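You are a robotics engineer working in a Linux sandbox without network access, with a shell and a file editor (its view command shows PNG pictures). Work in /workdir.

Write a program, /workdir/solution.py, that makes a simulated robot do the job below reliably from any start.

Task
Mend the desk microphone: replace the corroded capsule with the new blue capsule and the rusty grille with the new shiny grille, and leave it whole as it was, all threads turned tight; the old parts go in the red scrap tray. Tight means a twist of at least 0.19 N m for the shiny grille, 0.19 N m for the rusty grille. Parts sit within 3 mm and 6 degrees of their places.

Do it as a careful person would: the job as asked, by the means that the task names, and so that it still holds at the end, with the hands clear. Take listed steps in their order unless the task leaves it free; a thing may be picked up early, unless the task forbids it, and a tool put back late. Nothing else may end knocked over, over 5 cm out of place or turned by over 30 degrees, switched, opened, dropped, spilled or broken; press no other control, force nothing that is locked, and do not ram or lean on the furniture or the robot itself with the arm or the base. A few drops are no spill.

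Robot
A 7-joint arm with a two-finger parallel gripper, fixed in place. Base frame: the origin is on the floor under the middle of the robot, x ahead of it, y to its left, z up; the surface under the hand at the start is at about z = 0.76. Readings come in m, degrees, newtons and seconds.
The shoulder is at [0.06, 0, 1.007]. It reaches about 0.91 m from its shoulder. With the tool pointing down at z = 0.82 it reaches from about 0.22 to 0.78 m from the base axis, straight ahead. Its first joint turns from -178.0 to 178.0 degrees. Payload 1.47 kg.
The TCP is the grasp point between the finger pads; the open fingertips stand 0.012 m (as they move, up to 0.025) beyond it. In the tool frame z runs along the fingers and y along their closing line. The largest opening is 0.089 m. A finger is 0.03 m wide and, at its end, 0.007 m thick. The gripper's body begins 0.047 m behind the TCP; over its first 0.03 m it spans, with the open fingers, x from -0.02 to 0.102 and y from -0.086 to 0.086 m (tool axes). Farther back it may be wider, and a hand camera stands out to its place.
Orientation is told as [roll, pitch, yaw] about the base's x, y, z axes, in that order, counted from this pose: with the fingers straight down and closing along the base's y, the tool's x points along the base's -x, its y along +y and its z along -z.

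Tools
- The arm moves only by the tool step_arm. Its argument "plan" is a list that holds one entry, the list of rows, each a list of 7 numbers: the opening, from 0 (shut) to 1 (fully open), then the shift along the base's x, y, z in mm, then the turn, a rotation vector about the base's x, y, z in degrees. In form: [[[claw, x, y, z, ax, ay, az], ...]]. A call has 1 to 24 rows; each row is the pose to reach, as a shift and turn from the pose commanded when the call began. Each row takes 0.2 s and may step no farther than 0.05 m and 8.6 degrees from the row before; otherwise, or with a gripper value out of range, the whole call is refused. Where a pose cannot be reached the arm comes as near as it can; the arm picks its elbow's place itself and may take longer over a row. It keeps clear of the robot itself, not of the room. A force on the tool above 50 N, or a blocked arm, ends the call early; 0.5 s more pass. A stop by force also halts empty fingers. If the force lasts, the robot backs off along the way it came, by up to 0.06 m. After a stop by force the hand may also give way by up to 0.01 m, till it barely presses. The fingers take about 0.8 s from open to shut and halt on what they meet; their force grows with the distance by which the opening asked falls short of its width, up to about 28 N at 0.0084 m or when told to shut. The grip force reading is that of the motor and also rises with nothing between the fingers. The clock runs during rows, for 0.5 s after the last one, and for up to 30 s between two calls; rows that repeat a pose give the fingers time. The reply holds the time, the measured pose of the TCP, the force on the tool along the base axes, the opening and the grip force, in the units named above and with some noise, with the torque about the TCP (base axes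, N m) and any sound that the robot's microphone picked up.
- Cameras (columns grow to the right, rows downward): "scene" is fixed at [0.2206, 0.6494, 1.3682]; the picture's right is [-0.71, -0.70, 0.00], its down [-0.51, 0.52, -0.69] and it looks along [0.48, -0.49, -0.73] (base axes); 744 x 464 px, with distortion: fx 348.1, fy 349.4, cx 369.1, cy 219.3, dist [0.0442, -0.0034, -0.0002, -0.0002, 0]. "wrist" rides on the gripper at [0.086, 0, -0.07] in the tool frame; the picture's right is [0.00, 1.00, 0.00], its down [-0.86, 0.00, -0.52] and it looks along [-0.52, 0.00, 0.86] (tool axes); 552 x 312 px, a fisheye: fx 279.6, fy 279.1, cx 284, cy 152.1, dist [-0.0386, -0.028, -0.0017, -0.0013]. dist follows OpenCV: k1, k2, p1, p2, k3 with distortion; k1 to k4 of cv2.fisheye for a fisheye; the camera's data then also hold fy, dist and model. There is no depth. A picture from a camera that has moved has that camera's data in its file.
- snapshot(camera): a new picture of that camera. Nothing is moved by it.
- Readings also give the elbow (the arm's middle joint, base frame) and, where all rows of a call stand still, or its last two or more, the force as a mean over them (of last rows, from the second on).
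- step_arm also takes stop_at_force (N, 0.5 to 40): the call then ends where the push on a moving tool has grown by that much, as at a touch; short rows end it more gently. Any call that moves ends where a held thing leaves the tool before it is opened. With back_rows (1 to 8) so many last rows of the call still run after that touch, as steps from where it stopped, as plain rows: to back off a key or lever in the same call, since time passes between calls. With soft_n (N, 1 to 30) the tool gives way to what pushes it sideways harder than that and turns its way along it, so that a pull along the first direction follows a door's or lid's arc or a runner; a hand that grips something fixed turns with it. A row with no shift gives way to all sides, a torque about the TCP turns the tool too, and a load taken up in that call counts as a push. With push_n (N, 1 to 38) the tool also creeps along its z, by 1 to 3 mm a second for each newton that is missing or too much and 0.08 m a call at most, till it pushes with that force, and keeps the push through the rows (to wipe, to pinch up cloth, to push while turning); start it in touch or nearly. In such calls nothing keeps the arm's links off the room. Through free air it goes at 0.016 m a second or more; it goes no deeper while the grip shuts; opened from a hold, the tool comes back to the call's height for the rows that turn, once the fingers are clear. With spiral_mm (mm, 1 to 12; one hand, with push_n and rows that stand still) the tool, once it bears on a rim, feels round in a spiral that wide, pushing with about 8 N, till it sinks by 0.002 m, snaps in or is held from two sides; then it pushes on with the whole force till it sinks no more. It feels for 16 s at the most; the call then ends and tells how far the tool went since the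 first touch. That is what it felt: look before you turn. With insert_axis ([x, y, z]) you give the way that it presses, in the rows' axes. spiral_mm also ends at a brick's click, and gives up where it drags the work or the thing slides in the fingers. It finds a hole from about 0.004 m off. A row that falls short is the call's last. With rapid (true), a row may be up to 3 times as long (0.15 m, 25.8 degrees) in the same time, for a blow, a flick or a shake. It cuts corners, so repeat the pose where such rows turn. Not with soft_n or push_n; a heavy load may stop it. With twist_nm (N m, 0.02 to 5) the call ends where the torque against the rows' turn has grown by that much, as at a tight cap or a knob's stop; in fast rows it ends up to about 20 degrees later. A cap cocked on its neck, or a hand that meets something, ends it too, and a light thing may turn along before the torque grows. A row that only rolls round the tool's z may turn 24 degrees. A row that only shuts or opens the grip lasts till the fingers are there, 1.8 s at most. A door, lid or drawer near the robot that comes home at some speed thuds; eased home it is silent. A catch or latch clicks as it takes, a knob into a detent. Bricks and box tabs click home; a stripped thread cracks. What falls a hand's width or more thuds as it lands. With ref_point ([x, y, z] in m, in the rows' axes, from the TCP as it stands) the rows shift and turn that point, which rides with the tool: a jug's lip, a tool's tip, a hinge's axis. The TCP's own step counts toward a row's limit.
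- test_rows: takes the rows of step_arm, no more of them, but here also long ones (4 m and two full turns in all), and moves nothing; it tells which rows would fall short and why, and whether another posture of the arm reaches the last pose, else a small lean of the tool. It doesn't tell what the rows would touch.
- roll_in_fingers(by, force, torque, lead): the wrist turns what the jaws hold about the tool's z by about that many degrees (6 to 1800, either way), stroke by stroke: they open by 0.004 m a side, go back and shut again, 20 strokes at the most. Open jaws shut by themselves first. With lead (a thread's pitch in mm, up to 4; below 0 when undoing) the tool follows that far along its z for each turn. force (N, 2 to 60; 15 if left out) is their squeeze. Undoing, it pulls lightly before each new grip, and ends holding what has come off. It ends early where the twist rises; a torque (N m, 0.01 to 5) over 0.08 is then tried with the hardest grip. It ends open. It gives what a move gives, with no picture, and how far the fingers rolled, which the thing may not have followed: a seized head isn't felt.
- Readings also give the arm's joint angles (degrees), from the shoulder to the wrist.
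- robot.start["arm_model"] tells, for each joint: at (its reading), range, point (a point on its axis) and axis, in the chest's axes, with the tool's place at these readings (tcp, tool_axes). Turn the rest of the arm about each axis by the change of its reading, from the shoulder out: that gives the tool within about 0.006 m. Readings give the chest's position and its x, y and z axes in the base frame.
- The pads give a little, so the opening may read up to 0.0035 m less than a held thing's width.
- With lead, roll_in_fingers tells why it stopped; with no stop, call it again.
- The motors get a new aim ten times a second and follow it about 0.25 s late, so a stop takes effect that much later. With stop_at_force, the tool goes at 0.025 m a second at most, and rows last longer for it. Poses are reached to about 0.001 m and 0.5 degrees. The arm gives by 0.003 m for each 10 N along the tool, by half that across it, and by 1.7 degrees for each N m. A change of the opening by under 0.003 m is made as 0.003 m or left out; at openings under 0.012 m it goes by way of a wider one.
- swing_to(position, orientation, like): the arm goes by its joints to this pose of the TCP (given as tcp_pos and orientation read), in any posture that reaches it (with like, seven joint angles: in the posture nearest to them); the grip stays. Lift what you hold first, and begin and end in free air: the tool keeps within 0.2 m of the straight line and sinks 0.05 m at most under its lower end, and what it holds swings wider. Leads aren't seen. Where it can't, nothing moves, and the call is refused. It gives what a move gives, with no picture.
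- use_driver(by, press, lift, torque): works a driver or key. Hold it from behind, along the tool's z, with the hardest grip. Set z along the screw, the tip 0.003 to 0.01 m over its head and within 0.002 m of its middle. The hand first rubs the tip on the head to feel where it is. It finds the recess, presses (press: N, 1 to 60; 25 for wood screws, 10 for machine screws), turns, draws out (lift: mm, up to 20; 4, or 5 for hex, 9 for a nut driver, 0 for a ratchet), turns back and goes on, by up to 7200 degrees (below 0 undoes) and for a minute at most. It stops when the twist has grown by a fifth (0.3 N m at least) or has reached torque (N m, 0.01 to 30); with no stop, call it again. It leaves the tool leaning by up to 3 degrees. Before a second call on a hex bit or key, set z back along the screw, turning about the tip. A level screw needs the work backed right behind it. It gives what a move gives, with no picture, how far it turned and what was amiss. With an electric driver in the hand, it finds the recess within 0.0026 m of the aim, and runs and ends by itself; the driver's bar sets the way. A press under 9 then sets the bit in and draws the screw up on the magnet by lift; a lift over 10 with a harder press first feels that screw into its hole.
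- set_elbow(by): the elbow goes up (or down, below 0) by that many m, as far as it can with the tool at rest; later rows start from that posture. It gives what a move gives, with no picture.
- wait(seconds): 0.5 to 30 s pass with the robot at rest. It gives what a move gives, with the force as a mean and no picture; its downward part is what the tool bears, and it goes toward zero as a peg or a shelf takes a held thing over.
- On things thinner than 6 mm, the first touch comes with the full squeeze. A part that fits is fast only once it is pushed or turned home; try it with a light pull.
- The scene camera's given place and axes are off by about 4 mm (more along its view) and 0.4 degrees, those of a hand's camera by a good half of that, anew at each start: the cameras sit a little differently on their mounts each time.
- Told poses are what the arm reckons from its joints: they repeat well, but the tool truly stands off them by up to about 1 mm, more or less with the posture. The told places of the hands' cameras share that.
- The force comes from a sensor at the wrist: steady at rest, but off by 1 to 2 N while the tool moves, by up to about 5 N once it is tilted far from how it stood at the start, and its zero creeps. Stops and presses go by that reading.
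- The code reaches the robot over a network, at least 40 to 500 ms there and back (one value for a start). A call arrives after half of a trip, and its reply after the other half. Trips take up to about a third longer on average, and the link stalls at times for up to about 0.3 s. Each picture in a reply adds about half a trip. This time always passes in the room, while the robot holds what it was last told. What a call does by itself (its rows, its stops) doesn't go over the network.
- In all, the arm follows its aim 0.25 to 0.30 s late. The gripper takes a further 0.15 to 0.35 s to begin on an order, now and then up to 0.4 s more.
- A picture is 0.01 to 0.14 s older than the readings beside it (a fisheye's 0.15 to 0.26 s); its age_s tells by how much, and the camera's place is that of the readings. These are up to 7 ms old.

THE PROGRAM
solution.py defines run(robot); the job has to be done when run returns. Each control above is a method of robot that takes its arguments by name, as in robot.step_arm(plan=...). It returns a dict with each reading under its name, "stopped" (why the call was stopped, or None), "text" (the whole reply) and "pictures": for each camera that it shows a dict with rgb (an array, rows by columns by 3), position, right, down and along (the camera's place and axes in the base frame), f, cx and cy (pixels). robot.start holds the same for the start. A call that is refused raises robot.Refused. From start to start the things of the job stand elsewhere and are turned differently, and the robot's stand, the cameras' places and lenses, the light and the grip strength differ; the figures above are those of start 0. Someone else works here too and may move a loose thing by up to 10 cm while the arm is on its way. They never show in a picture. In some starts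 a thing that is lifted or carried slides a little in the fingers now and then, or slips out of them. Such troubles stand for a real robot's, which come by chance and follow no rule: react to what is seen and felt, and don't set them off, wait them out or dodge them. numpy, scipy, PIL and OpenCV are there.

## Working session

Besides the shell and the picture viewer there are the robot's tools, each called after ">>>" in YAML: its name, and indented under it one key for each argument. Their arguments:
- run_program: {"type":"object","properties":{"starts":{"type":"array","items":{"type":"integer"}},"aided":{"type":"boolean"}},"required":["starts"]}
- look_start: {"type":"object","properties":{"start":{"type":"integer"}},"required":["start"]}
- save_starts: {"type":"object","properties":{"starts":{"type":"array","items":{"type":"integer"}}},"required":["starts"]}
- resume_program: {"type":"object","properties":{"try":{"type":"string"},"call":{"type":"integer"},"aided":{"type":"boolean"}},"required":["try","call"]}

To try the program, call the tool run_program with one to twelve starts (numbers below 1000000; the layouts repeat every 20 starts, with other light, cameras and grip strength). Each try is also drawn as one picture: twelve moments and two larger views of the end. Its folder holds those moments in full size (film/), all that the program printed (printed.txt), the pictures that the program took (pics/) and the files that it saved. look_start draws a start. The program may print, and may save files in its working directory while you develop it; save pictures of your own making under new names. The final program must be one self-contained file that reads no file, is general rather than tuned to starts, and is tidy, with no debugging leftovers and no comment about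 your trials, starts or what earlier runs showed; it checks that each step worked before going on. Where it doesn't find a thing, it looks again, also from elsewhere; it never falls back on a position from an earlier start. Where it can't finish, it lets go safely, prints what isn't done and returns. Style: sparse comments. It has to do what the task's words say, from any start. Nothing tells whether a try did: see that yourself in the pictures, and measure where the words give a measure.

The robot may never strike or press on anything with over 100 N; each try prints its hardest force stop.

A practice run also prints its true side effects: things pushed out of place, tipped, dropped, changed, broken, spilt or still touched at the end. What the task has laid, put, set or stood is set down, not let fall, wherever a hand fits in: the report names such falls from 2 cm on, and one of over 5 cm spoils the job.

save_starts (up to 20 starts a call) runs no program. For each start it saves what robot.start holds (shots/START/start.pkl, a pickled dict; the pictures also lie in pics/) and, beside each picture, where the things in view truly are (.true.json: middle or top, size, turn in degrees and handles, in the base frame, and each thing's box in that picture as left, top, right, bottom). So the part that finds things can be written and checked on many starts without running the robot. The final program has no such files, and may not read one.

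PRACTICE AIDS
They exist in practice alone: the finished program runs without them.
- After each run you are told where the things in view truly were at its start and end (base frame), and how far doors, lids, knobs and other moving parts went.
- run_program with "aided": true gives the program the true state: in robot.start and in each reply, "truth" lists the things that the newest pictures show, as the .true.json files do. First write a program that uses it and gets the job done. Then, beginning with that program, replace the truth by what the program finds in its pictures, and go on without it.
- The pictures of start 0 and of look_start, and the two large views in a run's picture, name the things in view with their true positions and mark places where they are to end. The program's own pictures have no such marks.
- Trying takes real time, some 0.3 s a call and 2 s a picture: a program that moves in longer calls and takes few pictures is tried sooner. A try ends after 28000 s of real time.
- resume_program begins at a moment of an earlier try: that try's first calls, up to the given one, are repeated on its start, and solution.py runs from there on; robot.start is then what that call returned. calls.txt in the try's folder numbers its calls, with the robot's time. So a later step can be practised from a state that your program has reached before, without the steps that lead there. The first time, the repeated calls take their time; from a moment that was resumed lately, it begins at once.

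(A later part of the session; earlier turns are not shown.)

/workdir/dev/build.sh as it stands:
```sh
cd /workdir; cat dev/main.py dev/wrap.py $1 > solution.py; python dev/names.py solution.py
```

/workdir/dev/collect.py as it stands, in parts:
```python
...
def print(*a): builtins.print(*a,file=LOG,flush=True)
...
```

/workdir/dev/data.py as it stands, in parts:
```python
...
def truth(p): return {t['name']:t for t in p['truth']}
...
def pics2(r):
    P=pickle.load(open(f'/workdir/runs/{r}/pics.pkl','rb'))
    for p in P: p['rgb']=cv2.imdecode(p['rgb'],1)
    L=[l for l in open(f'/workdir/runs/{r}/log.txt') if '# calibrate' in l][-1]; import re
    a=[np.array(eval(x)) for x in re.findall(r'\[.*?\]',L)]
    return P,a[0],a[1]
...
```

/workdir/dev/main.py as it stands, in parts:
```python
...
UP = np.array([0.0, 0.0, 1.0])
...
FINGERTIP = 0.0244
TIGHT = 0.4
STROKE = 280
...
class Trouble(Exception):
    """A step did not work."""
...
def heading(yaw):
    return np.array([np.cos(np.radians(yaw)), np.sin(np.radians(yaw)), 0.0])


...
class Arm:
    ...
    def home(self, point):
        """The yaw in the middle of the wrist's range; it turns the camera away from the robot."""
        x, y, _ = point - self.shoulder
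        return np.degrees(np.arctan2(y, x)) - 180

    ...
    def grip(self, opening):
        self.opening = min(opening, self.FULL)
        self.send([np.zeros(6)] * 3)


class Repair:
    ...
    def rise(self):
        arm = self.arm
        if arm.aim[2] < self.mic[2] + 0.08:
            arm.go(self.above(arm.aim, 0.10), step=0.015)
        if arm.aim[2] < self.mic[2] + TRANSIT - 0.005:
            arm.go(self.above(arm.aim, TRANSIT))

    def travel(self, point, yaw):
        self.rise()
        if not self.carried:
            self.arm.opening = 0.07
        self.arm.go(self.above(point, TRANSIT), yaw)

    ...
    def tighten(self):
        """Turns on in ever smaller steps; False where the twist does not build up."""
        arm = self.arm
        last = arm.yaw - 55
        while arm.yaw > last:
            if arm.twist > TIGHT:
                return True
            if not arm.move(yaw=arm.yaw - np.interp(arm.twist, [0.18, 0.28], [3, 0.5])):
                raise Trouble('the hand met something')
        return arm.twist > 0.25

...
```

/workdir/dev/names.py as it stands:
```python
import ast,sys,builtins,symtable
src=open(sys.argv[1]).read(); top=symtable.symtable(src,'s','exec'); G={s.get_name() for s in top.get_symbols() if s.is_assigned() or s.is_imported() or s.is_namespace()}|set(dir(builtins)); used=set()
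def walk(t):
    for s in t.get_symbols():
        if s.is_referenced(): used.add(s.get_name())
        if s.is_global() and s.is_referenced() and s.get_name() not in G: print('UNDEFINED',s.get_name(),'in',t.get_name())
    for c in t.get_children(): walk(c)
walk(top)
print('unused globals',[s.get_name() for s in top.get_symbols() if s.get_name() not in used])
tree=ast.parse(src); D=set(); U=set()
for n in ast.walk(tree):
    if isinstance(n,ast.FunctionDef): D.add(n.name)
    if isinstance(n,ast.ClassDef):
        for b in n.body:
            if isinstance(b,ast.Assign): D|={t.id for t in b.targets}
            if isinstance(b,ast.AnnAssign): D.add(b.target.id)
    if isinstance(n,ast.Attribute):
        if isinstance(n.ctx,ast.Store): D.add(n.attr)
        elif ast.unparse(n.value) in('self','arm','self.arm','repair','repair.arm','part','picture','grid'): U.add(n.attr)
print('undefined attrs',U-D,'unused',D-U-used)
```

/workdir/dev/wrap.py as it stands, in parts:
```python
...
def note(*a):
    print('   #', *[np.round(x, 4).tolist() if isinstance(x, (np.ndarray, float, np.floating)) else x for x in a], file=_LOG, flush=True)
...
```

>>> run_program:
  starts: [38,39,40,41,42,43,44,45,46,47,48,23]
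  aided: true

```text
start 38: the program ran to its end; ended at 548 s after 270 calls; force stops 0; side effects: none; picture: runs/018_start38/film.png
truly, at the start (base frame, m): blue capsule middle [0.313, 0.49, 0.781], turned -45.0 degrees; shiny grille middle [0.38, 0.543, 0.794], turned -45.0 degrees; rusty grille middle [0.482, 0.412, 0.922], turned -45.0 degrees; mic scrap top [0.594, 0.294, 0.769], turned -45.0 degrees; desk microphone middle [0.482, 0.412, 0.833], turned -45.0 degrees; red scrap tray middle [0.594, 0.294, 0.777], turned -45.0 degrees; microphone job tray middle [0.467, 0.396, 0.767], turned -45.0 degrees
truly, at the end (base frame, m): shiny grille middle [0.482, 0.411, 0.922], turned 78.0 degrees; corroded capsule middle [0.567, 0.277, 0.784], turned -44.0 degrees; rusty grille middle [0.607, 0.315, 0.798], turned -145.0 degrees; mic scrap top [0.594, 0.294, 0.769], turned -45.0 degrees; desk microphone middle [0.482, 0.411, 0.833], turned -46.0 degrees; microphone job tray middle [0.467, 0.396, 0.767], turned -45.0 degrees
The microphone is mended.

start 39: the program ran to its end; ended at 613 s after 266 calls; force stops 0; side effects: none; picture: runs/018_start39/film.png
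truly, at the start (base frame, m): blue capsule middle [0.207, 0.455, 0.781], turned -45.0 degrees; shiny grille middle [0.274, 0.507, 0.794], turned -45.0 degrees; rusty grille middle [0.376, 0.376, 0.922], turned -45.0 degrees; mic scrap top [0.488, 0.259, 0.769], turned -45.0 degrees; desk microphone middle [0.376, 0.376, 0.833], turned -45.0 degrees; red scrap tray middle [0.488, 0.259, 0.777], turned -45.0 degrees; microphone job tray middle [0.361, 0.361, 0.767], turned -45.0 degrees; insulating tape middle [0.594, 0.382, 0.769], turned -45.0 degrees; block battery middle [0.652, 0.296, 0.768], turned -35.0 degrees; pliers middle [0.564, 0.482, 0.768], turned 35.0 degrees
truly, at the end (base frame, m): shiny grille middle [0.376, 0.377, 0.922], turned 80.0 degrees; corroded capsule middle [0.462, 0.241, 0.784], turned -51.0 degrees; rusty grille middle [0.502, 0.282, 0.798], turned -151.0 degrees; mic scrap top [0.488, 0.259, 0.769], turned -45.0 degrees; desk microphone middle [0.376, 0.377, 0.833], turned -46.0 degrees; microphone job tray middle [0.361, 0.361, 0.767], turned -45.0 degrees; red scrap tray middle [0.488, 0.259, 0.777], turned -45.0 degrees
The microphone is mended.

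start 40: the program ran to its end; ended at 525 s after 280 calls; force stops 0; side effects: none; picture: runs/018_start40/film.png
truly, at the start (base frame, m): blue capsule middle [0.242, 0.419, 0.781], turned -45.0 degrees; shiny grille middle [0.309, 0.472, 0.794], turned -45.0 degrees; rusty grille middle [0.411, 0.341, 0.922], turned -45.0 degrees; mic scrap top [0.523, 0.224, 0.769], turned -45.0 degrees; desk microphone middle [0.411, 0.341, 0.833], turned -45.0 degrees; steel cup middle [0.233, 0.743, 0.785], turned -45.0 degrees; steel parts dish middle [0.353, 0.665, 0.781], turned -45.0 degrees
truly, at the end (base frame, m): shiny grille middle [0.412, 0.341, 0.922], turned 78.0 degrees; corroded capsule middle [0.497, 0.205, 0.784], turned -44.0 degrees; rusty grille middle [0.537, 0.245, 0.798], turned -144.0 degrees; mic scrap top [0.523, 0.223, 0.769], turned -45.0 degrees; desk microphone middle [0.412, 0.341, 0.833], turned -46.0 degrees; microphone job tray middle [0.396, 0.325, 0.767], turned -45.0 degrees; red scrap tray middle [0.523, 0.223, 0.777], turned -45.0 degrees
The microphone is mended.

start 41: the program ran to its end; ended at 557 s after 279 calls; force stops 0; side effects: none; picture: runs/018_start41/film.png
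truly, at the start (base frame, m): blue capsule middle [0.242, 0.349, 0.781], turned -45.0 degrees; shiny grille middle [0.309, 0.401, 0.794], turned -45.0 degrees; rusty grille middle [0.411, 0.27, 0.922], turned -45.0 degrees; desk microphone middle [0.411, 0.27, 0.833], turned -45.0 degrees; steel parts dish middle [0.353, 0.594, 0.781], turned -45.0 degrees; steel cup middle [0.233, 0.672, 0.785], turned -45.0 degrees; microphone job tray middle [0.396, 0.255, 0.767], turned -45.0 degrees; cross screwdriver middle [0.495, 0.481, 0.775], turned 39.0 degrees
truly, at the end (base frame, m): shiny grille middle [0.411, 0.272, 0.922], turned 72.0 degrees; corroded capsule middle [0.494, 0.134, 0.784], turned -37.0 degrees; rusty grille middle [0.537, 0.176, 0.798], turned -138.0 degrees; mic scrap top [0.523, 0.154, 0.769], turned -45.0 degrees; desk microphone middle [0.411, 0.272, 0.833], turned -46.0 degrees; microphone job tray middle [0.396, 0.255, 0.767], turned -45.0 degrees; red scrap tray middle [0.523, 0.154, 0.777], turned -45.0 degrees
The microphone is mended.

start 42: the program ran to its end; ended at 570 s after 276 calls; force stops 0; side effects: none; picture: runs/018_start42/film.png
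truly, at the start (base frame, m): blue capsule middle [0.207, 0.525, 0.781], turned -45.0 degrees; shiny grille middle [0.273, 0.578, 0.794], turned -45.0 degrees; rusty grille middle [0.376, 0.447, 0.922], turned -45.0 degrees; mic scrap top [0.488, 0.33, 0.769], turned -45.0 degrees; microphone leaflet middle [0.697, 0.122, 0.893], turned -45.0 degrees; red scrap tray middle [0.488, 0.33, 0.777], turned -45.0 degrees
truly, at the end (base frame, m): shiny grille middle [0.377, 0.447, 0.922], turned 79.0 degrees; corroded capsule middle [0.462, 0.312, 0.784], turned -54.0 degrees; rusty grille middle [0.501, 0.352, 0.798], turned -155.0 degrees; mic scrap top [0.488, 0.33, 0.769], turned -45.0 degrees; desk microphone middle [0.377, 0.447, 0.833], turned -46.0 degrees; microphone job tray middle [0.361, 0.431, 0.767], turned -45.0 degrees; red scrap tray middle [0.488, 0.33, 0.777], turned -45.0 degrees
The microphone is mended.

start 43: the program ran to its end; ended at 631 s after 283 calls; force stops 0; side effects: none; picture: runs/018_start43/film.png
truly, at the start (base frame, m): blue capsule middle [0.242, 0.561, 0.781], turned -45.0 degrees; shiny grille middle [0.309, 0.613, 0.794], turned -45.0 degrees; rusty grille middle [0.411, 0.482, 0.922], turned -45.0 degrees; mic scrap top [0.523, 0.365, 0.769], turned -45.0 degrees; desk microphone middle [0.411, 0.482, 0.833], turned -45.0 degrees; microphone job tray middle [0.396, 0.467, 0.767], turned -45.0 degrees; red scrap tray middle [0.523, 0.365, 0.777], turned -45.0 degrees
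truly, at the end (base frame, m): shiny grille middle [0.412, 0.483, 0.922], turned 87.0 degrees; corroded capsule middle [0.498, 0.349, 0.784], turned -54.0 degrees; rusty grille middle [0.537, 0.388, 0.798], turned -154.0 degrees; mic scrap top [0.523, 0.365, 0.769], turned -45.0 degrees; desk microphone middle [0.412, 0.483, 0.833], turned -46.0 degrees; microphone job tray middle [0.396, 0.467, 0.767], turned -45.0 degrees
The microphone is mended.

start 44: the program ran to its end; ended at 537 s after 272 calls; force stops 0; side effects: none; picture: runs/018_start44/film.png
truly, at the start (base frame, m): blue capsule middle [0.313, 0.49, 0.781], turned -45.0 degrees; shiny grille middle [0.38, 0.543, 0.794], turned -45.0 degrees; rusty grille middle [0.482, 0.412, 0.922], turned -45.0 degrees; mic scrap top [0.594, 0.294, 0.769], turned -45.0 degrees
truly, at the end (base frame, m): shiny grille middle [0.482, 0.412, 0.922], turned 78.0 degrees; corroded capsule middle [0.567, 0.277, 0.784], turned -43.0 degrees; rusty grille middle [0.608, 0.316, 0.798], turned -149.0 degrees; mic scrap top [0.594, 0.295, 0.769], turned -45.0 degrees; desk microphone middle [0.482, 0.412, 0.833], turned -46.0 degrees; microphone job tray middle [0.467, 0.396, 0.767], turned -45.0 degrees
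The microphone is mended.

start 45: the program ran to its end; ended at 555 s after 290 calls; force stops 0; side effects: none; picture: runs/018_start45/film.png
truly, at the start (base frame, m): blue capsule middle [0.313, 0.49, 0.781], turned -45.0 degrees; shiny grille middle [0.38, 0.542, 0.794], turned -45.0 degrees; rusty grille middle [0.482, 0.412, 0.922], turned -45.0 degrees; mic scrap top [0.594, 0.294, 0.769], turned -45.0 degrees
truly, at the end (base frame, m): shiny grille middle [0.483, 0.412, 0.922], turned 78.0 degrees; corroded capsule middle [0.568, 0.275, 0.784], turned -44.0 degrees; rusty grille middle [0.608, 0.316, 0.798], turned -144.0 degrees; mic scrap top [0.594, 0.294, 0.769], turned -45.0 degrees; desk microphone middle [0.483, 0.412, 0.833], turned -46.0 degrees; microphone job tray middle [0.467, 0.396, 0.767], turned -45.0 degrees
The microphone is mended.

start 46: the program ran to its end; ended at 540 s after 282 calls; force stops 0; side effects: none; picture: runs/018_start46/film.png
truly, at the start (base frame, m): blue capsule middle [0.242, 0.49, 0.781], turned -45.0 degrees; shiny grille middle [0.309, 0.542, 0.794], turned -45.0 degrees; rusty grille middle [0.411, 0.412, 0.922], turned -45.0 degrees; mic scrap top [0.523, 0.294, 0.769], turned -45.0 degrees; microphone leaflet middle [0.728, 0.068, 0.893], turned -44.0 degrees; red scrap tray middle [0.523, 0.294, 0.777], turned -45.0 degrees
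truly, at the end (base frame, m): shiny grille middle [0.411, 0.412, 0.922], turned 78.0 degrees; corroded capsule middle [0.497, 0.277, 0.784], turned -50.0 degrees; rusty grille middle [0.537, 0.316, 0.798], turned -150.0 degrees; mic scrap top [0.523, 0.294, 0.769], turned -45.0 degrees; desk microphone middle [0.411, 0.412, 0.833], turned -46.0 degrees; microphone job tray middle [0.396, 0.396, 0.767], turned -45.0 degrees; red scrap tray middle [0.523, 0.294, 0.777], turned -45.0 degrees
The microphone is mended.

start 47: the program ran to its end; ended at 533 s after 278 calls; force stops 0; side effects: none; picture: runs/018_start47/film.png
truly, at the start (base frame, m): blue capsule middle [0.278, 0.455, 0.781], turned -45.0 degrees; shiny grille middle [0.344, 0.507, 0.794], turned -45.0 degrees; rusty grille middle [0.447, 0.376, 0.922], turned -45.0 degrees; mic scrap top [0.559, 0.259, 0.769], turned -45.0 degrees
truly, at the end (base frame, m): shiny grille middle [0.447, 0.377, 0.922], turned 77.0 degrees; corroded capsule middle [0.534, 0.242, 0.784], turned -44.0 degrees; rusty grille middle [0.572, 0.281, 0.798], turned -150.0 degrees; mic scrap top [0.559, 0.259, 0.769], turned -45.0 degrees; desk microphone middle [0.447, 0.377, 0.833], turned -46.0 degrees; microphone job tray middle [0.431, 0.361, 0.767], turned -45.0 degrees; red scrap tray middle [0.559, 0.259, 0.777], turned -45.0 degrees
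The microphone is mended.

start 48: the program ran to its end; ended at 532 s after 285 calls; force stops 0; side effects: none; picture: runs/018_start48/film.png
truly, at the start (base frame, m): blue capsule middle [0.101, 0.49, 0.781], turned -45.0 degrees; shiny grille middle [0.167, 0.542, 0.794], turned -45.0 degrees; rusty grille middle [0.27, 0.412, 0.922], turned -45.0 degrees; mic scrap top [0.382, 0.294, 0.769], turned -45.0 degrees
truly, at the end (base frame, m): shiny grille middle [0.27, 0.412, 0.922], turned 78.0 degrees; corroded capsule middle [0.356, 0.276, 0.784], turned -62.0 degrees; rusty grille middle [0.394, 0.316, 0.798], turned -163.0 degrees; mic scrap top [0.382, 0.294, 0.769], turned -45.0 degrees; desk microphone middle [0.27, 0.412, 0.833], turned -46.0 degrees; microphone job tray middle [0.254, 0.396, 0.767], turned -45.0 degrees; red scrap tray middle [0.382, 0.294, 0.777], turned -45.0 degrees
The microphone is mended.

start 23: the program ran to its end; ended at 559 s after 288 calls; force stops 0; side effects: none; picture: runs/018_start23/film.png
truly, at the start (base frame, m): blue capsule middle [0.242, 0.561, 0.781], turned -45.0 degrees; shiny grille middle [0.309, 0.613, 0.794], turned -45.0 degrees; rusty grille middle [0.411, 0.482, 0.922], turned -45.0 degrees; mic scrap top [0.523, 0.365, 0.769], turned -45.0 degrees
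truly, at the end (base frame, m): shiny grille middle [0.411, 0.482, 0.922], turned 85.0 degrees; corroded capsule middle [0.497, 0.349, 0.784], turned -55.0 degrees; rusty grille middle [0.537, 0.389, 0.798], turned -154.0 degrees; mic scrap top [0.523, 0.365, 0.769], turned -45.0 degrees; desk microphone middle [0.411, 0.482, 0.833], turned -46.0 degrees; microphone job tray middle [0.396, 0.467, 0.767], turned -45.0 degrees
The microphone is mended.
```

```bash
cd /workdir && python dev/sumlog.py 018; for s in 41 43 23; do grep tighten runs/018_start$s/log.txt | sed -E 's/.* o=\[[^,]*, [^,]*, ([^]]*)\].* M=\[[^,]*, [^,]*, ([^]]*)\].*/\1:\2/' | tr '\n' ' '; echo; done
```

```text
018_start23 g ['27.3'] crown-1.1 L-0.1 L0.0 pop-0 L0.3 L0.5 snap19 crown0.1 L-0.2 crown0.1 L3.6 crown0.1 | tw [0.34, 0.32, 0.47]
018_start38 g ['27.1'] crown0.1 L0.2 L0.2 pop-1 L-0.2 L0.2 snap18 crown-0.2 L-0.2 crown-0.5 L3.5 crown-0.6 | tw [0.33, 0.39, 0.5]
018_start39 g ['27.4'] crown0.2 L0.0 L0.1 pop-1 L0.0 L0.3 snap17 crown-0.1 L0.0 crown-0.3 L4.2 crown-0.1 | tw [0.35, 0.4, 0.85]
018_start40 g ['27.5'] crown0.4 L0.3 L0.2 pop0 L-0.3 L4.8 slid [-0.0, 0.0, 0.0001] 1.0 L0.3 snap24 crown-0.2 L0.5 crown0.0 L5.0 crown0.0 | tw [0.34, 0.33, 0.43]
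018_start41 g ['27.7'] crown0.0 L0.0 L0.0 pop0 L0.1 L0.1 snap26 crown0.1 L-0.2 crown-0.2 L7.9 crown-0.2 | tw [0.35, 0.32, 0.57]
018_start42 g ['28.1'] crown-0.1 L0.0 L-0.2 pop-0 L0.4 L0.5 snap14 crown0.1 L0.0 crown-0.1 L3.3 crown0.1 | tw [0.33, 0.37, 0.53]
018_start43 g ['28.3'] crown-0.1 L-0.2 L-0.2 pop-1 L0.0 L0.8 snap26 crown0.2 L0.1 crown0.1 L4.0 crown0.1 | tw [0.32, 0.32, 0.4]
018_start44 g ['27.9'] crown0.3 L0.1 L0.1 pop-1 L0.3 L0.3 snap19 crown0.0 L0.4 crown0.1 L4.9 crown0.2 | tw [0.34, 0.31, 0.42]
018_start45 g ['28.3'] crown0.0 L0.2 L0.0 pop-4 L0.7 L0.1 snap23 crown-0.2 L0.2 crown0.1 L3.1 crown0.1 | tw [0.32, 0.34, 0.43]
018_start46 g ['27.6'] crown-0.1 L1.1 L0.3 pop0 L0.0 L4.3 slid [-0.0001, 0.0001, 0.0006] 0.9889 L0.2 snap28 crown0.6 L-0.1 crown0.4 L3.0 crown0.6 | tw [0.38, 0.38, 0.41]
018_start47 g ['27.8'] crown-0.5 L0.5 L0.7 pop-1 HAND corroded [-0.0, 1.0, -0.3000000000000007] t3 HAND corroded [-1.0, 1.0, -0.3000000000000007] t3 L0.5 L0.6 snap16 crown-0.1 MOVED pop [0.359, 0.445, 0.781] t0 L-0.5 crown-0.2 L3.5 crown0.2 | tw [0.3, 0.33, 0.54]
018_start48 g ['27.7'] crown-0.3 L-0.1 L0.5 pop-0 L0.1 L0.4 snap24 crown0.0 L-0.4 crown0.1 L3.6 crown-0.2 | tw [0.32, 0.31, 0.45]
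-144.8:0.21 -146.4:0.25 -147.4:0.27 -148.0:0.27 -148.5:0.25 -149.5:0.3 -150.0:0.29 -150.5:0.31 -151.0:0.31 -151.4:0.32 -151.9:0.31 -152.3:0.29 -152.8:0.32 -153.6:0.33 -154.0:0.32 -154.5:0.32 -154.9:0.34 -155.3:0.33 -155.8:0.3 -156.6:0.32 -157.0:0.32 -157.5:0.32 -157.9:0.34 -158.4:0.35 -158.8:0.32 -159.1:0.57 
-128.4:0.18 -130.9:0.21 -133.1:0.26 -133.6:0.25 -134.7:0.26 -135.2:0.27 -135.7:0.26 -136.7:0.31 -137.1:0.31 -137.6:0.27 -138.1:0.3 -138.5:0.32 -139.0:0.32 -139.5:0.31 -139.9:0.28 -140.3:0.32 -140.8:0.32 -141.5:0.3 -141.9:0.3 -142.4:0.33 -142.8:0.31 -143.5:0.3 -144.0:0.32 -144.4:0.32 -144.8:0.32 -145.1:0.4 
-128.8:0.16 -132.0:0.22 -133.5:0.23 -135.4:0.26 -136.4:0.28 -136.9:0.29 -137.5:0.28 -138.0:0.28 -138.4:0.32 -138.9:0.32 -139.4:0.29 -139.9:0.3 -140.3:0.32 -140.7:0.33 -141.2:0.29 -141.6:0.31 -142.1:0.33 -142.7:0.33 -143.1:0.29 -143.6:0.3 -144.2:0.33 -144.7:0.32 -145.1:0.33 -145.6:0.31 -146.2:0.35 -146.6:0.34 -147.1:0.32 -147.2:0.47 
```

```bash
cd /workdir && sed -i 's/^TIGHT = 0.4$/TIGHT = 0.38/; s/\[0.18, 0.28\], \[3, 0.5\]/[0.18, 0.28], [3, 0.35]/' dev/main.py && cat > dev/inject.py <<'E'

MODES = {(411, 341): ('off', .003, 0), (411, 270): ('off', .003, 90), (376, 447): ('off', .0045, 180), (411, 482): ('high', .0065), (482, 412): ('high', .011),
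         (411, 412): ('drop', 1.0), (447, 376): ('drop', 0.4), (270, 412): ('fall', 'new'), (376, 376): ('fall', 'old')}
MODE = ['none']; _done = set()
def offset(part, arm): return MODE[1] * heading(arm.home(arm.aim) + MODE[2]) if MODE[0] == 'off' else 0
_grasp = Repair.grasp
def _g(s, part, foot):
    if MODE[0] == 'high' and foot[2] < .8: foot = foot + UP * MODE[1]
    _grasp(s, part, foot)
Repair.grasp = _g
_lift = Repair.lift
def _l(s, part, height):
    key = (part, s.taken_from[2] < .8)
    if key in _done or MODE[0] not in ('drop', 'fall') or (MODE[0] == 'fall' and key[1] != (MODE[1] == 'new')): return _lift(s, part, height)
    _done.add(key); a = s.arm
    _lift(s, part, height * (MODE[1] if MODE[0] == 'drop' else 1))
    if MODE[0] == 'fall':
        s.rise()
        if MODE[1] == 'old': s.travel(s.mic + .1 * heading(a.home(s.mic) - 60), a.home(s.mic))
    note('TROUBLE injected', part.name); a.grip(part.width + .005); a.grip(part.squeeze)
    raise Trouble('it slipped out of the fingers')
Repair.lift = _l
_run2 = run
def run(robot):
    c = [t for t in robot.start['truth'] if t['name'] == 'rusty grille'][0]['centre']
    MODE[:] = min(MODES.items(), key=lambda m: norm(np.array(m[0]) / 1e3 - c[:2]))[1]; print(MODE)
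    _run2(robot)
E
sh dev/build.sh dev/inject.py
```

```text
unused globals []
undefined attrs set() unused {'Refused', '__getattr__', '__init__'}
```

>>> run_program:
  starts: [0,1,2,3,4,6,7,8,19]
  aided: true

```text
start 0: the program ran to its end; ended at 551 s after 302 calls; force stops 0; side effects: none; picture: runs/019_start0/film.png
truly, at the start (base frame, m): blue capsule middle [0.242, 0.419, 0.781], turned -45.0 degrees; shiny grille middle [0.309, 0.472, 0.794], turned -45.0 degrees; rusty grille middle [0.411, 0.341, 0.922], turned -45.0 degrees; mic scrap top [0.523, 0.224, 0.769], turned -45.0 degrees; desk microphone middle [0.411, 0.341, 0.833], turned -45.0 degrees; microphone job tray middle [0.396, 0.325, 0.767], turned -45.0 degrees; red scrap tray middle [0.523, 0.224, 0.777], turned -45.0 degrees; flat screwdriver middle [0.541, 0.52, 0.775], turned 50.0 degrees; cross screwdriver middle [0.495, 0.552, 0.775], turned 39.0 degrees; pliers middle [0.599, 0.447, 0.768], turned 35.0 degrees; insulating tape middle [0.629, 0.347, 0.769], turned -45.0 degrees
truly, at the end (base frame, m): shiny grille middle [0.411, 0.341, 0.922], turned 77.0 degrees; corroded capsule middle [0.494, 0.204, 0.784], turned -44.0 degrees; rusty grille middle [0.537, 0.246, 0.798], turned -144.0 degrees; mic scrap top [0.523, 0.224, 0.769], turned -45.0 degrees; desk microphone middle [0.411, 0.341, 0.833], turned -46.0 degrees; microphone job tray middle [0.396, 0.326, 0.767], turned -45.0 degrees; red scrap tray middle [0.523, 0.224, 0.777], turned -45.0 degrees
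['off', 0.003, 0]
The microphone is mended.

start 1: the program ran to its end; ended at 615 s after 315 calls; force stops 0; side effects: none; picture: runs/019_start1/film.png
truly, at the start (base frame, m): blue capsule middle [0.243, 0.349, 0.781], turned -45.0 degrees; shiny grille middle [0.309, 0.401, 0.794], turned -45.0 degrees; rusty grille middle [0.412, 0.27, 0.922], turned -45.0 degrees; mic scrap top [0.523, 0.153, 0.769], turned -45.0 degrees
truly, at the end (base frame, m): shiny grille middle [0.412, 0.271, 0.922], turned 71.0 degrees; corroded capsule middle [0.496, 0.135, 0.784], turned -37.0 degrees; rusty grille middle [0.536, 0.173, 0.798], turned -138.0 degrees; mic scrap top [0.523, 0.153, 0.769], turned -45.0 degrees; desk microphone middle [0.412, 0.271, 0.833], turned -47.0 degrees; microphone job tray middle [0.396, 0.255, 0.767], turned -45.0 degrees; red scrap tray middle [0.523, 0.153, 0.777], turned -45.0 degrees
['off', 0.003, 90]
The microphone is mended.

start 2: the program ran to its end; ended at 492 s after 304 calls; force stops 0; side effects: none; picture: runs/019_start2/film.png
truly, at the start (base frame, m): blue capsule middle [0.207, 0.525, 0.781], turned -45.0 degrees; shiny grille middle [0.273, 0.578, 0.794], turned -45.0 degrees; rusty grille middle [0.376, 0.447, 0.922], turned -45.0 degrees; mic scrap top [0.488, 0.33, 0.769], turned -45.0 degrees; red scrap tray middle [0.488, 0.33, 0.777], turned -45.0 degrees; microphone leaflet middle [0.697, 0.122, 0.893], turned -45.0 degrees; desk microphone middle [0.376, 0.447, 0.833], turned -45.0 degrees; block battery middle [0.652, 0.367, 0.768], turned -35.0 degrees; microphone job tray middle [0.36, 0.431, 0.767], turned -45.0 degrees; insulating tape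 middle [0.594, 0.453, 0.769], turned -45.0 degrees
truly, at the end (base frame, m): pop filter middle [0.377, 0.451, 0.931], turned -51.0 degrees; blue capsule middle [0.375, 0.448, 0.909], turned -39.0 degrees; shiny grille middle [0.274, 0.578, 0.794], turned -45.0 degrees; corroded capsule middle [0.46, 0.31, 0.784], turned -55.0 degrees; rusty grille middle [0.501, 0.353, 0.798], turned -154.0 degrees; mic scrap top [0.488, 0.33, 0.769], turned -45.0 degrees; desk microphone middle [0.375, 0.448, 0.833], turned -49.0 degrees; microphone job tray middle [0.361, 0.432, 0.767], turned -45.0 degrees; red scrap tray middle [0.488, 0.33, 0.777], turned -45.0 degrees
['off', 0.0045, 180]
Trying to put the pop filter back: it does not sit at its proper height.
Trying to put the pop filter back: it does not sit at its proper height.
Trying to put the pop filter back: the arm does not reach the place.
Not done: put the pop filter back; screw the shiny grille tight; leave no old part outside the scrap tray

start 3: the program ran to its end; ended at 680 s after 314 calls; force stops 0; side effects: none; picture: runs/019_start3/film.png
truly, at the start (base frame, m): blue capsule middle [0.242, 0.561, 0.781], turned -45.0 degrees; shiny grille middle [0.309, 0.613, 0.794], turned -45.0 degrees; rusty grille middle [0.411, 0.482, 0.922], turned -45.0 degrees; mic scrap top [0.523, 0.365, 0.769], turned -45.0 degrees; desk microphone middle [0.411, 0.482, 0.833], turned -45.0 degrees; microphone job tray middle [0.396, 0.467, 0.767], turned -45.0 degrees
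truly, at the end (base frame, m): shiny grille middle [0.411, 0.482, 0.922], turned 37.0 degrees; corroded capsule middle [0.496, 0.347, 0.784], turned -54.0 degrees; rusty grille middle [0.537, 0.387, 0.798], turned -152.0 degrees; mic scrap top [0.523, 0.365, 0.769], turned -45.0 degrees; desk microphone middle [0.411, 0.482, 0.833], turned -46.0 degrees; microphone job tray middle [0.396, 0.467, 0.767], turned -45.0 degrees
['high', 0.0065]
The microphone is mended.

start 4: the program ran to its end; ended at 579 s after 304 calls; force stops 0; side effects: none; picture: runs/019_start4/film.png
truly, at the start (base frame, m): blue capsule middle [0.313, 0.49, 0.781], turned -45.0 degrees; shiny grille middle [0.38, 0.543, 0.794], turned -45.0 degrees; rusty grille middle [0.482, 0.412, 0.922], turned -45.0 degrees; mic scrap top [0.594, 0.294, 0.769], turned -45.0 degrees
truly, at the end (base frame, m): shiny grille middle [0.483, 0.412, 0.922], turned 78.0 degrees; corroded capsule middle [0.568, 0.276, 0.784], turned -44.0 degrees; rusty grille middle [0.608, 0.317, 0.798], turned -145.0 degrees; mic scrap top [0.594, 0.294, 0.769], turned -45.0 degrees; desk microphone middle [0.483, 0.412, 0.833], turned -47.0 degrees; microphone job tray middle [0.467, 0.396, 0.767], turned -45.0 degrees
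['high', 0.011]
The microphone is mended.

start 6: the program ran to its end; ended at 482 s after 224 calls; force stops 0; side effects: mic capsule old was dropped, not set down; picture: runs/019_start6/film.png
truly, at the start (base frame, m): blue capsule middle [0.242, 0.49, 0.781], turned -45.0 degrees; shiny grille middle [0.309, 0.542, 0.794], turned -45.0 degrees; rusty grille middle [0.411, 0.412, 0.922], turned -45.0 degrees; mic scrap top [0.523, 0.294, 0.769], turned -45.0 degrees; desk microphone middle [0.411, 0.412, 0.833], turned -45.0 degrees; microphone job tray middle [0.396, 0.396, 0.767], turned -45.0 degrees; red scrap tray middle [0.523, 0.294, 0.777], turned -45.0 degrees
truly, at the end (base frame, m): pop filter middle [0.28, 0.432, 0.781], turned 88.0 degrees; blue capsule middle [0.242, 0.49, 0.781], turned -45.0 degrees; shiny grille middle [0.309, 0.543, 0.794], turned -45.0 degrees; corroded capsule middle [0.599, 0.628, 0.775], turned -105.0 degrees; rusty grille middle [0.537, 0.318, 0.798], turned 78.0 degrees; mic scrap top [0.523, 0.295, 0.769], turned -45.0 degrees; desk microphone middle [0.41, 0.413, 0.833], turned 92.0 degrees; microphone job tray middle [0.396, 0.396, 0.767], turned -45.0 degrees; red scrap tray middle [0.523, 0.295, 0.777], turned -45.0 degrees
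['drop', 1.0]
Trying to scrap the rusty grille: it slipped out of the fingers.
Trying to lift the pop filter off: it slipped out of the fingers.
Trying to lift the pop filter off: it slipped out of the fingers.
Trying to scrap the corroded capsule: it slipped out of the fingers.
Trying to scrap the corroded capsule: the corroded capsule is nowhere to be seen.
Trying to scrap the corroded capsule: the corroded capsule is nowhere to be seen.
Not done: scrap the corroded capsule; press the blue capsule in; put the pop filter back; screw the shiny grille tight; leave no old part outside the scrap tray

start 7: the program ran to its end; ended at 923 s after 524 calls; force stops 0; side effects: none; picture: runs/019_start7/film.png
truly, at the start (base frame, m): blue capsule middle [0.278, 0.455, 0.781], turned -45.0 degrees; shiny grille middle [0.344, 0.507, 0.794], turned -45.0 degrees; rusty grille middle [0.447, 0.376, 0.922], turned -45.0 degrees; mic scrap top [0.559, 0.259, 0.769], turned -45.0 degrees; desk microphone middle [0.447, 0.376, 0.833], turned -45.0 degrees; microphone job tray middle [0.431, 0.361, 0.767], turned -45.0 degrees
truly, at the end (base frame, m): shiny grille middle [0.443, 0.372, 0.922], turned 78.0 degrees; corroded capsule middle [0.531, 0.241, 0.784], turned -47.0 degrees; rusty grille middle [0.572, 0.282, 0.798], turned 180.0 degrees; mic scrap top [0.558, 0.259, 0.769], turned -45.0 degrees; desk microphone middle [0.443, 0.372, 0.833], turned -48.0 degrees; microphone job tray middle [0.431, 0.361, 0.767], turned -45.0 degrees; red scrap tray middle [0.558, 0.259, 0.777], turned -45.0 degrees
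['drop', 0.4]
Trying to scrap the rusty grille: it slipped out of the fingers.
Trying to scrap the rusty grille: it slipped out of the fingers.
Trying to lift the pop filter off: it slipped out of the fingers.
Trying to lift the pop filter off: it slipped out of the fingers.
Trying to scrap the corroded capsule: it slipped out of the fingers.
Trying to press the blue capsule in: it slipped out of the fingers.
Trying to screw the shiny grille tight: it slipped out of the fingers.
The microphone is mended.

start 8: the program ran to its end; ended at 329 s after 165 calls; force stops 0; side effects: none; picture: runs/019_start8/film.png
truly, at the start (base frame, m): blue capsule middle [0.101, 0.49, 0.781], turned -45.0 degrees; shiny grille middle [0.167, 0.542, 0.794], turned -45.0 degrees; rusty grille middle [0.27, 0.412, 0.922], turned -45.0 degrees; mic scrap top [0.382, 0.294, 0.769], turned -45.0 degrees
truly, at the end (base frame, m): pop filter middle [0.141, 0.43, 0.781], turned -28.0 degrees; blue capsule middle [0.06, 0.471, 0.777], turned 47.0 degrees; shiny grille middle [0.167, 0.542, 0.794], turned -45.0 degrees; corroded capsule middle [0.355, 0.277, 0.784], turned -63.0 degrees; rusty grille middle [0.396, 0.317, 0.798], turned -163.0 degrees; mic scrap top [0.382, 0.294, 0.769], turned -45.0 degrees; desk microphone middle [0.27, 0.412, 0.833], turned -45.0 degrees; microphone job tray middle [0.254, 0.396, 0.767], turned -45.0 degrees; red scrap tray middle [0.382, 0.294, 0.777], turned -45.0 degrees
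['fall', 'new']
Trying to press the blue capsule in: it slipped out of the fingers.
Trying to press the blue capsule in: the blue capsule is nowhere to be seen.
Trying to press the blue capsule in: the blue capsule is nowhere to be seen.
Not done: press the blue capsule in; put the pop filter back; screw the shiny grille tight; leave no old part outside the scrap tray

start 19: the program ran to its end; ended at 343 s after 189 calls; force stops 0; side effects: mic capsule old was dropped, not set down; picture: runs/019_start19/film.png
truly, at the start (base frame, m): blue capsule middle [0.207, 0.455, 0.781], turned -45.0 degrees; shiny grille middle [0.274, 0.507, 0.794], turned -45.0 degrees; rusty grille middle [0.376, 0.376, 0.922], turned -45.0 degrees; mic scrap top [0.488, 0.259, 0.769], turned -45.0 degrees; desk microphone middle [0.376, 0.376, 0.833], turned -45.0 degrees; microphone job tray middle [0.361, 0.361, 0.767], turned -45.0 degrees; steel cup middle [0.198, 0.778, 0.785], turned -45.0 degrees; steel parts dish middle [0.318, 0.7, 0.781], turned -45.0 degrees
truly, at the end (base frame, m): pop filter middle [0.241, 0.398, 0.781], turned -107.0 degrees; blue capsule middle [0.207, 0.455, 0.781], turned -45.0 degrees; shiny grille middle [0.274, 0.507, 0.794], turned -45.0 degrees; corroded capsule middle [0.281, 0.345, 0.777], turned 20.0 degrees; rusty grille middle [0.502, 0.282, 0.798], turned 124.0 degrees; mic scrap top [0.488, 0.259, 0.769], turned -45.0 degrees; desk microphone middle [0.376, 0.376, 0.833], turned -45.0 degrees; microphone job tray middle [0.361, 0.361, 0.767], turned -45.0 degrees; red scrap tray middle [0.488, 0.259, 0.777], turned -45.0 degrees
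['fall', 'old']
Trying to scrap the rusty grille: it slipped out of the fingers.
Trying to lift the pop filter off: it slipped out of the fingers.
Trying to scrap the corroded capsule: it slipped out of the fingers.
Trying to scrap the corroded capsule: the corroded capsule is nowhere to be seen.
Trying to scrap the corroded capsule: the corroded capsule is nowhere to be seen.
Not done: scrap the corroded capsule; press the blue capsule in; put the pop filter back; screw the shiny grille tight; leave no old part outside the scrap tray
```

```bash
cd /workdir && python dev/sumlog.py 019 | sed -E 's/([0-9]\.[0-9])[0-9]{6,}/\1/g; s/TROUBLE [a-z ]* it slipped out of the fingers/SLIP/g; s/TROUBLE injected/INJ/g'
```

```text
019_start0 g ['27.8'] crown0.6 L0.6 L-0.1 pop0 L0.3 L5.1 slid [0.0001, -0.0001, 0.0003] 0.9889 L7.4 slid [0.0001, -0.0001, 0.0005] 0.9778 L0.5 snap22 crown-0.1 L-0.5 crown-0.2 L8.8 crown-0.1 | tw [0.33, 0.36, 0.57]
019_start1 g ['27.8'] crown0.0 L0.4 L-0.5 pop-3 L0.7 L5.7 slid [-0.0, 0.0, 0.001] 1.0 L5.4 slid [0.0001, -0.0001, 0.0009] 1.0 L6.6 slid [-0.0001, 0.0001, 0.0012] 1.0 L6.5 slid [-0.0001, 0.0002, 0.001] 1.0 L-0.3 snap26 crown0.0 L-0.2 crown-0.1 L8.6 crown-0.4 | tw [0.31, 0.23, 0.71]
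019_start2 g ['28.2'] crown0.0 L0.5 L0.0 pop0 L-0.2 L6.8 slid [0.0001, -0.0001, 0.0003] 0.9778 L6.2 slid [0.0002, -0.0001, 0.0005] 0.9556 L6.9 slid [0.0003, -0.0002, 0.0004] 0.9778 L6.9 slid [0.0003, -0.0002, -0.0001] 0.9333 L6.9 slid [-0.0, 0.0, 0.0003] 0.9333 L0.2 snap29 crown-0.3 L20.9 L12.2 crown14.9 TROUBLE put the pop filter back it does not sit at its proper height MOVED pop [0.378, 0.45, 0.93] t15 crown15.0 HAND pop [-2.0, -1.0, 12.0] t9 L6.1 crown17.4 TROUBLE put the pop filter back it does not sit at its proper height MOVED pop [0.378, 0.452, 0.932] t20 crown17.4 TROUBLE put the pop filter back the arm does not reach the place MOVED pop [0.379, 0.451, 0.931] t20 MOVED pop [0.377, 0.451, 0.931] t15 | tw []
019_start3 g ['27.7'] crown0.0 L0.7 L-0.1 pop-0 L0.4 HAND blue [-0.0, 0.0, -6.3] t0 L6.6 HAND blue [0.0, -0.0, -6.3] t0 slid [0.0, -0.0, -0.0055] 0.9333 snap24 crown0.1 HAND pop [-0.0, 0.0, -7.0] t0 L7.0 crown-0.1 MOVED shiny [0.325, 0.55, 0.794] t0 HAND shiny [-1.0, -0.0, -7.0] t0 L9.8 crown0.2 | tw [0.32, 0.26, 0.46]
019_start4 g ['27.2'] crown-0.3 L0.4 L-0.1 pop0 L0.2 HAND blue [-0.0, -1.0, -10.3] t0 L11.8 HAND blue [-1.0, -1.0, -10.3] t0 slid [-0.0003, 0.0003, -0.0114] 0.9889 snap19 crown0.1 HAND pop [0.0, -1.0, -10.0] t0 L11.0 crown-0.2 HAND shiny [0.0, -1.0, -11.0] t0 L14.2 crown0.0 | tw [0.33, 0.27, 0.8]
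019_start6 g ['27.8'] crown0.5 INJ rusty grille SLIP MOVED rusty [0.412, 0.412, 0.925] t0 HAND rusty [-0.0, -1.0, 4.0] t2 HAND rusty [-1.0, -1.0, 4.0] t2 HAND rusty [-1.0, 0.0, 4.0] t2 L-3.1 INJ pop filter SLIP HAND pop [0.0, 0.0, -23.0] t0 HAND pop [1.0, 0.0, -23.0] t0 HAND pop [1.0, -0.0, -23.0] t0 HAND pop [0.0, -0.0, -24.0] t0 L22.9 crown-10.2 INJ pop filter SLIP crown-10.2 L0.1 pop-1 INJ corroded capsule SLIP MOVED corroded [0.599, 0.628, 0.775] t180 crown-12.3 TROUBLE scrap the corroded capsule the corroded capsule is nowhere to be seen crown-12.3 TROUBLE scrap the corroded capsule the corroded capsule is nowhere to be seen | tw []
019_start7 g ['27.1'] crown-0.4 INJ rusty grille SLIP HAND rusty [1.0, -1.0, -26.0] t0 HAND rusty [-1.0, 1.0, -26.0] t10 MOVED desk [0.443, 0.371, 0.833] t0 HAND rusty [-2.0, -0.0, -26.0] t10 HAND rusty [-2.0, -0.0, -27.0] t10 L30.6 crown-12.0 MOVED rusty [0.4, 0.458, 0.794] t0 INJ rusty grille SLIP HAND rusty [0.0, -0.0, -12.0] t0 HAND rusty [1.0, 0.0, -12.0] t0 HAND rusty [-0.0, 1.0, -13.0] t0 L12.5 crown-11.6 L0.2 INJ pop filter SLIP L0.1 crown-9.8 INJ pop filter SLIP HAND pop [0.0, 0.0, -11.0] t0 HAND pop [0.0, 0.0, -11.0] t0 HAND pop [-1.0, 0.0, -11.0] t0 L11.5 crown-9.6 L0.3 pop-2 INJ corroded capsule SLIP L-0.7 INJ blue capsule SLIP HAND blue [0.0, 0.0, -11.3] t0 HAND blue [1.0, 0.0, -10.3] t0 HAND blue [1.0, 0.0, -11.3] t0 L10.9 L1.4 snap27 crown0.3 L-0.3 crown0.2 INJ shiny grille SLIP HAND shiny [-1.0, -1.0, -12.0] t0 HAND shiny [-0.0, 1.0, -11.0] t0 HAND shiny [-1.0, 0.0, -11.0] t0 L12.2 L3.7 crown0.4 | tw [0.29, 0.35, 0.45]
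019_start8 g ['27.7'] crown0.0 L0.2 L0.4 pop-0 L-0.1 INJ blue capsule thud-0 SLIP MOVED blue [0.06, 0.471, 0.777] t90 TROUBLE press the blue capsule in the blue capsule is nowhere to be seen TROUBLE press the blue capsule in the blue capsule is nowhere to be seen | tw []
019_start19 g ['27.8'] crown0.2 INJ rusty grille thud0 SLIP MOVED rusty [0.278, 0.392, 0.794] t0 crown-12.2 L0.5 INJ pop filter thud0 SLIP MOVED pop [0.279, 0.393, 0.781] t0 crown-10.0 L0.5 pop0 INJ corroded capsule thud0 SLIP MOVED pop [0.241, 0.398, 0.781] t0 MOVED corroded [0.281, 0.345, 0.777] t90 crown-11.9 TROUBLE scrap the corroded capsule the corroded capsule is nowhere to be seen crown-11.4 TROUBLE scrap the corroded capsule the corroded capsule is nowhere to be seen | tw []
```

```bash
cd /workdir && awk '/STEP scrap the rusty/{c++} c>=1' runs/019_start6/log.txt | awk '/STEP lift/{exit} {print}' | sed -E 's/ t=[0-9.]+//; s/ j7=[-0-9.]+//; s/send<//; s/<take<remove//; s/<unscrew.*\] p=/] p=/' | grep -v "^[0-9]* \[grip<let\|regrip\] p" | cut -c1-175 | sed -n 18,50p; python - <<'E'
import sys; sys.path.insert(0,'/workdir/dev')
from data import *
P,_,_=pics2('019_start6')
print([(p['name'].split()[0],truth(p)['desk microphone']['yaw']) for p in P if 'desk microphone' in truth(p)])
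E
```

```text
45 [unscrew] p=[0.4119, 0.4112, 0.9247] o=[0.0, 0.2, -78.7] F=[-1.5, -2.9, 0.7] M=[0.11, -0.01, -0.05] w=0.054 g=27.4  
46 [unscrew] p=[0.4122, 0.4119, 0.925] o=[0.0, 0.2, 9.1] F=[-0.12, 0.12, 0.09] M=[-0.03, 0.01, 0.01] w=0.054 g=27.3  
47 [feel] p=[0.4122, 0.4119, 0.925] o=[0.0, 0.2, 9.1] F=[-0.2, -0.2, -0.5] M=[0.0, 0.01, 0.02] w=0.054 g=27.1  stopped in row 3: force
54 [unscrew] p=[0.4118, 0.4115, 0.9258] o=[-0.1, -0.3, -78.4] F=[-0.8, -3.4, 1.0] M=[0.04, 0.0, -0.05] w=0.0525 g=27.2  
55 [unscrew] p=[0.412, 0.4123, 0.926] o=[-0.2, -0.3, 9.7] F=[0.54, -0.57, 0.37] M=[0.04, -0.04, -0.02] w=0.0528 g=27.4  
56 [feel] p=[0.4118, 0.4122, 0.9342] o=[-0.1, -0.4, 9.6] F=[-0.15, -0.39, -0.32] M=[0.05, -0.01, -0.02] w=0.0528 g=27.7  
57 [go<lift<_l] p=[0.4117, 0.4123, 0.9796] o=[-0.2, -0.4, 9.6] F=[-0.05, -0.34, -0.39] M=[0.04, 0.0, -0.02] w=0.0528 g=27.9  
   # TROUBLE injected rusty grille
58 [grip<_l] p=[0.4117, 0.4122, 0.9795] o=[-0.2, -0.4, 9.6] F=[0.14, -0.2, -0.14] M=[0.02, 0.03, -0.02] w=0.0585 g=0.0  
59 [grip<_l] p=[0.4117, 0.4122, 0.9795] o=[-0.2, -0.4, 9.6] F=[0.13, -0.18, -0.04] M=[0.02, 0.0, -0.02] w=0.0 g=22.8  
   # TROUBLE scrap the rusty grille it slipped out of the fingers
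   # peek trouble
60 PIC 8 peek
   # TRUE rusty grille [0.412, 0.412, 0.925] yaw -6.0 tilt 0 rel [-0.0, -0.0, -55.0] w 0.0 tooltilt -0.4
61 [go<rise<free_hand] p=[0.4118, 0.4124, 1.0007] o=[-0.2, -0.4, 9.6] F=[-0.29, -0.35, 0.37] M=[0.04, -0.03, -0.02] w=0.0 g=22.3  
   # STEP scrap the rusty grille
62 [go<travel<over_microphone<bears<tak] p=[0.4116, 0.4124, 1.0009] o=[-0.4, -0.1, -130.3] F=[-0.38, -0.37, 0.13] M=[0.03, -0.05, -0.02] w=0.0699 g=0.0  
63 PIC 9 over_microphone<bears
   # mic [0.4117, 0.4123, 0.7655] 0.7826
   # bears rusty grille True 0.9287999868392944
64 [go<travel] p=[0.4115, 0.4126, 1.0004] o=[-0.2, -0.2, 89.8] F=[-0.01, -0.24, 0.14] M=[-0.01, 0.01, -0.02] w=0.0699 g=0.1  
65 [go<grasp<_g] p=[0.4117, 0.4127, 0.9866] o=[-0.2, -0.2, 89.8] F=[-0.07, -0.38, -0.13] M=[0.07, -0.03, -0.02] w=0.0699 g=0.1  
66 [grip<grasp<_g] p=[0.4117, 0.4127, 0.9867] o=[-0.2, -0.2, 89.8] F=[-0.18, -0.49, 0.09] M=[0.08, -0.03, -0.02] w=0.0699 g=0.1  
67 [grasp<_g] p=[0.4113, 0.4126, 0.9223] o=[-0.2, -0.2, 89.8] F=[-0.06, -0.42, 0.06] M=[0.07, -0.01, -0.02] w=0.0699 g=0.0  
68 [grip<close_on<grasp<_g] p=[0.4117, 0.4126, 0.9228] o=[-0.2, -0.2, 89.8] F=[-0.06, -0.44, 0.14] M=[0.05, -0.06, -0.02] w=0.054 g=27.5  
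69 [unscrew] p=[0.4116, 0.4126, 0.9228] o=[-0.2, -0.2, 92.2] F=[-0.2, -0.59, 0.64] M=[0.09, -0.04, -0.16] w=0.054 g=27.6  
70 [unscrew] p=[0.4113, 0.4124, 0.9233] o=[-0.1, -0.2, -77.7] F=[-1.4, -3.1, -0.3] M=[-0.01, -0.01, 0.0] w=0.0543 g=28.1  
71 [unscrew] p=[0.4113, 0.4128, 0.9236] o=[0.0, -0.2, 9.7] F=[-0.38, 1.4, 0.16] M=[0.07, -0.04, -0.02] w=0.0543 g=28.3  
72 [feel] p=[0.4114, 0.4129, 0.9312] o=[0.0, -0.2, 9.7] F=[-0.13, -0.42, -0.27] M=[0.07, -0.03, -0.02] w=0.0543 g=28.0  
73 [go<lift<_l] p=[0.4113, 0.4129, 0.976] o=[-0.1, -0.2, 9.7] F=[0.11, -0.19, -0.1] M=[0.01, 0.03, -0.02] w=0.0543 g=27.5  
74 [go<rise<travel<scrap<remove] p=[0.4116, 0.4128, 1.0005] o=[-0.1, -0.2, 9.7] F=[-0.36, -0.41, 0.11] M=[0.06, -0.03, -0.02] w=0.0543 g=27.6  
75 [go<travel<scrap<remove] p=[0.4114, 0.4131, 1.0004] o=[-0.3, 0.0, -130.0] F=[-0.16, -0.19, -0.28] M=[0.02, -0.05, -0.01] w=0.0543 g=27.7  
76 [go<travel<scrap<remove] p=[0.4113, 0.4131, 1.0002] o=[0.3, 0.1, -130.5] F=[-0.34, 0.07, -0.34] M=[-0.02, -0.04, -0.02] w=0.0543 g=28.1  
[('1', -45.0), ('2', -45.0), ('4', -45.0), ('6', -45.0), ('8', -45.0), ('10', -45.0), ('12', -45.0), ('20', -45.0), ('60', -45.0), ('63', -45.0), ('77', 92.0), ('79', 92.0), ('82', 92.0), ('87', 92.0), ('90', 92.0), ('102', 92.0), ('107', 92.0), ('109', 92.0), ('111', 92.0), ('115', 92.0), ('120', 92.0), ('127', 92.0), ('130', 92.0), ('138', 92.0), ('143', 92.0), ('150', 92.0), ('153', 92.0), ('162', 92.0), ('164', 92.0), ('166', 92.0), ('170', 92.0), ('173', 92.0), ('185', 92.0), ('188', 92.0), ('195', 92.0), ('197', 92.0), ('200', 92.0), ('203', 92.0), ('204', 92.0), ('206', 92.0), ('213', 92.0), ('216', 92.0), ('218', 92.0), ('220', 92.0), ('221', 92.0), ('223', 92.0)]
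```

```bash
cd /workdir && python dev/sumlog.py 014 015 016 017 018 | python -c "
import sys,re
for l in sys.stdin:
    h=re.findall(r'HAND (\w+) \[.*?, .*?, (-?\d+\.\d)',l); L=re.findall(r' L(-?[\d.]+)',l)
    if h or any(abs(float(x))>1.3 for x in L[:3]): print(l.split()[0],h,L)
"
```

```text
014_start1 [('pop', '-3.0')] ['0.3', '-0.5', '2.9']
015_start10 [] ['0.2', '-0.5', '3.4']
015_start11 [] ['1.2', '-0.4', '3.5']
014_start12 [('pop', '-3.0')] ['3.5', '0.6', '3.6']
015_start13 [] ['4.7', '-0.3', '3.5']
014_start15 [('pop', '-3.0'), ('pop', '-3.0')] ['0.5', '0.3', '3.7']
015_start18 [('pop', '-3.0'), ('pop', '-3.0')] ['1.7', '0.1', '4.8']Traceback (most recent call last):
  File "/workdir/dev/sumlog.py", line 8, in <module>
    W,Z={'grille':(.054,0),'filter':(.036,-11),'capsule':(.024,-19.7)}.get(n.split()[1],(9,0))
                                                                           ~~~~~~~~~^^^
IndexError: list index out of range
```

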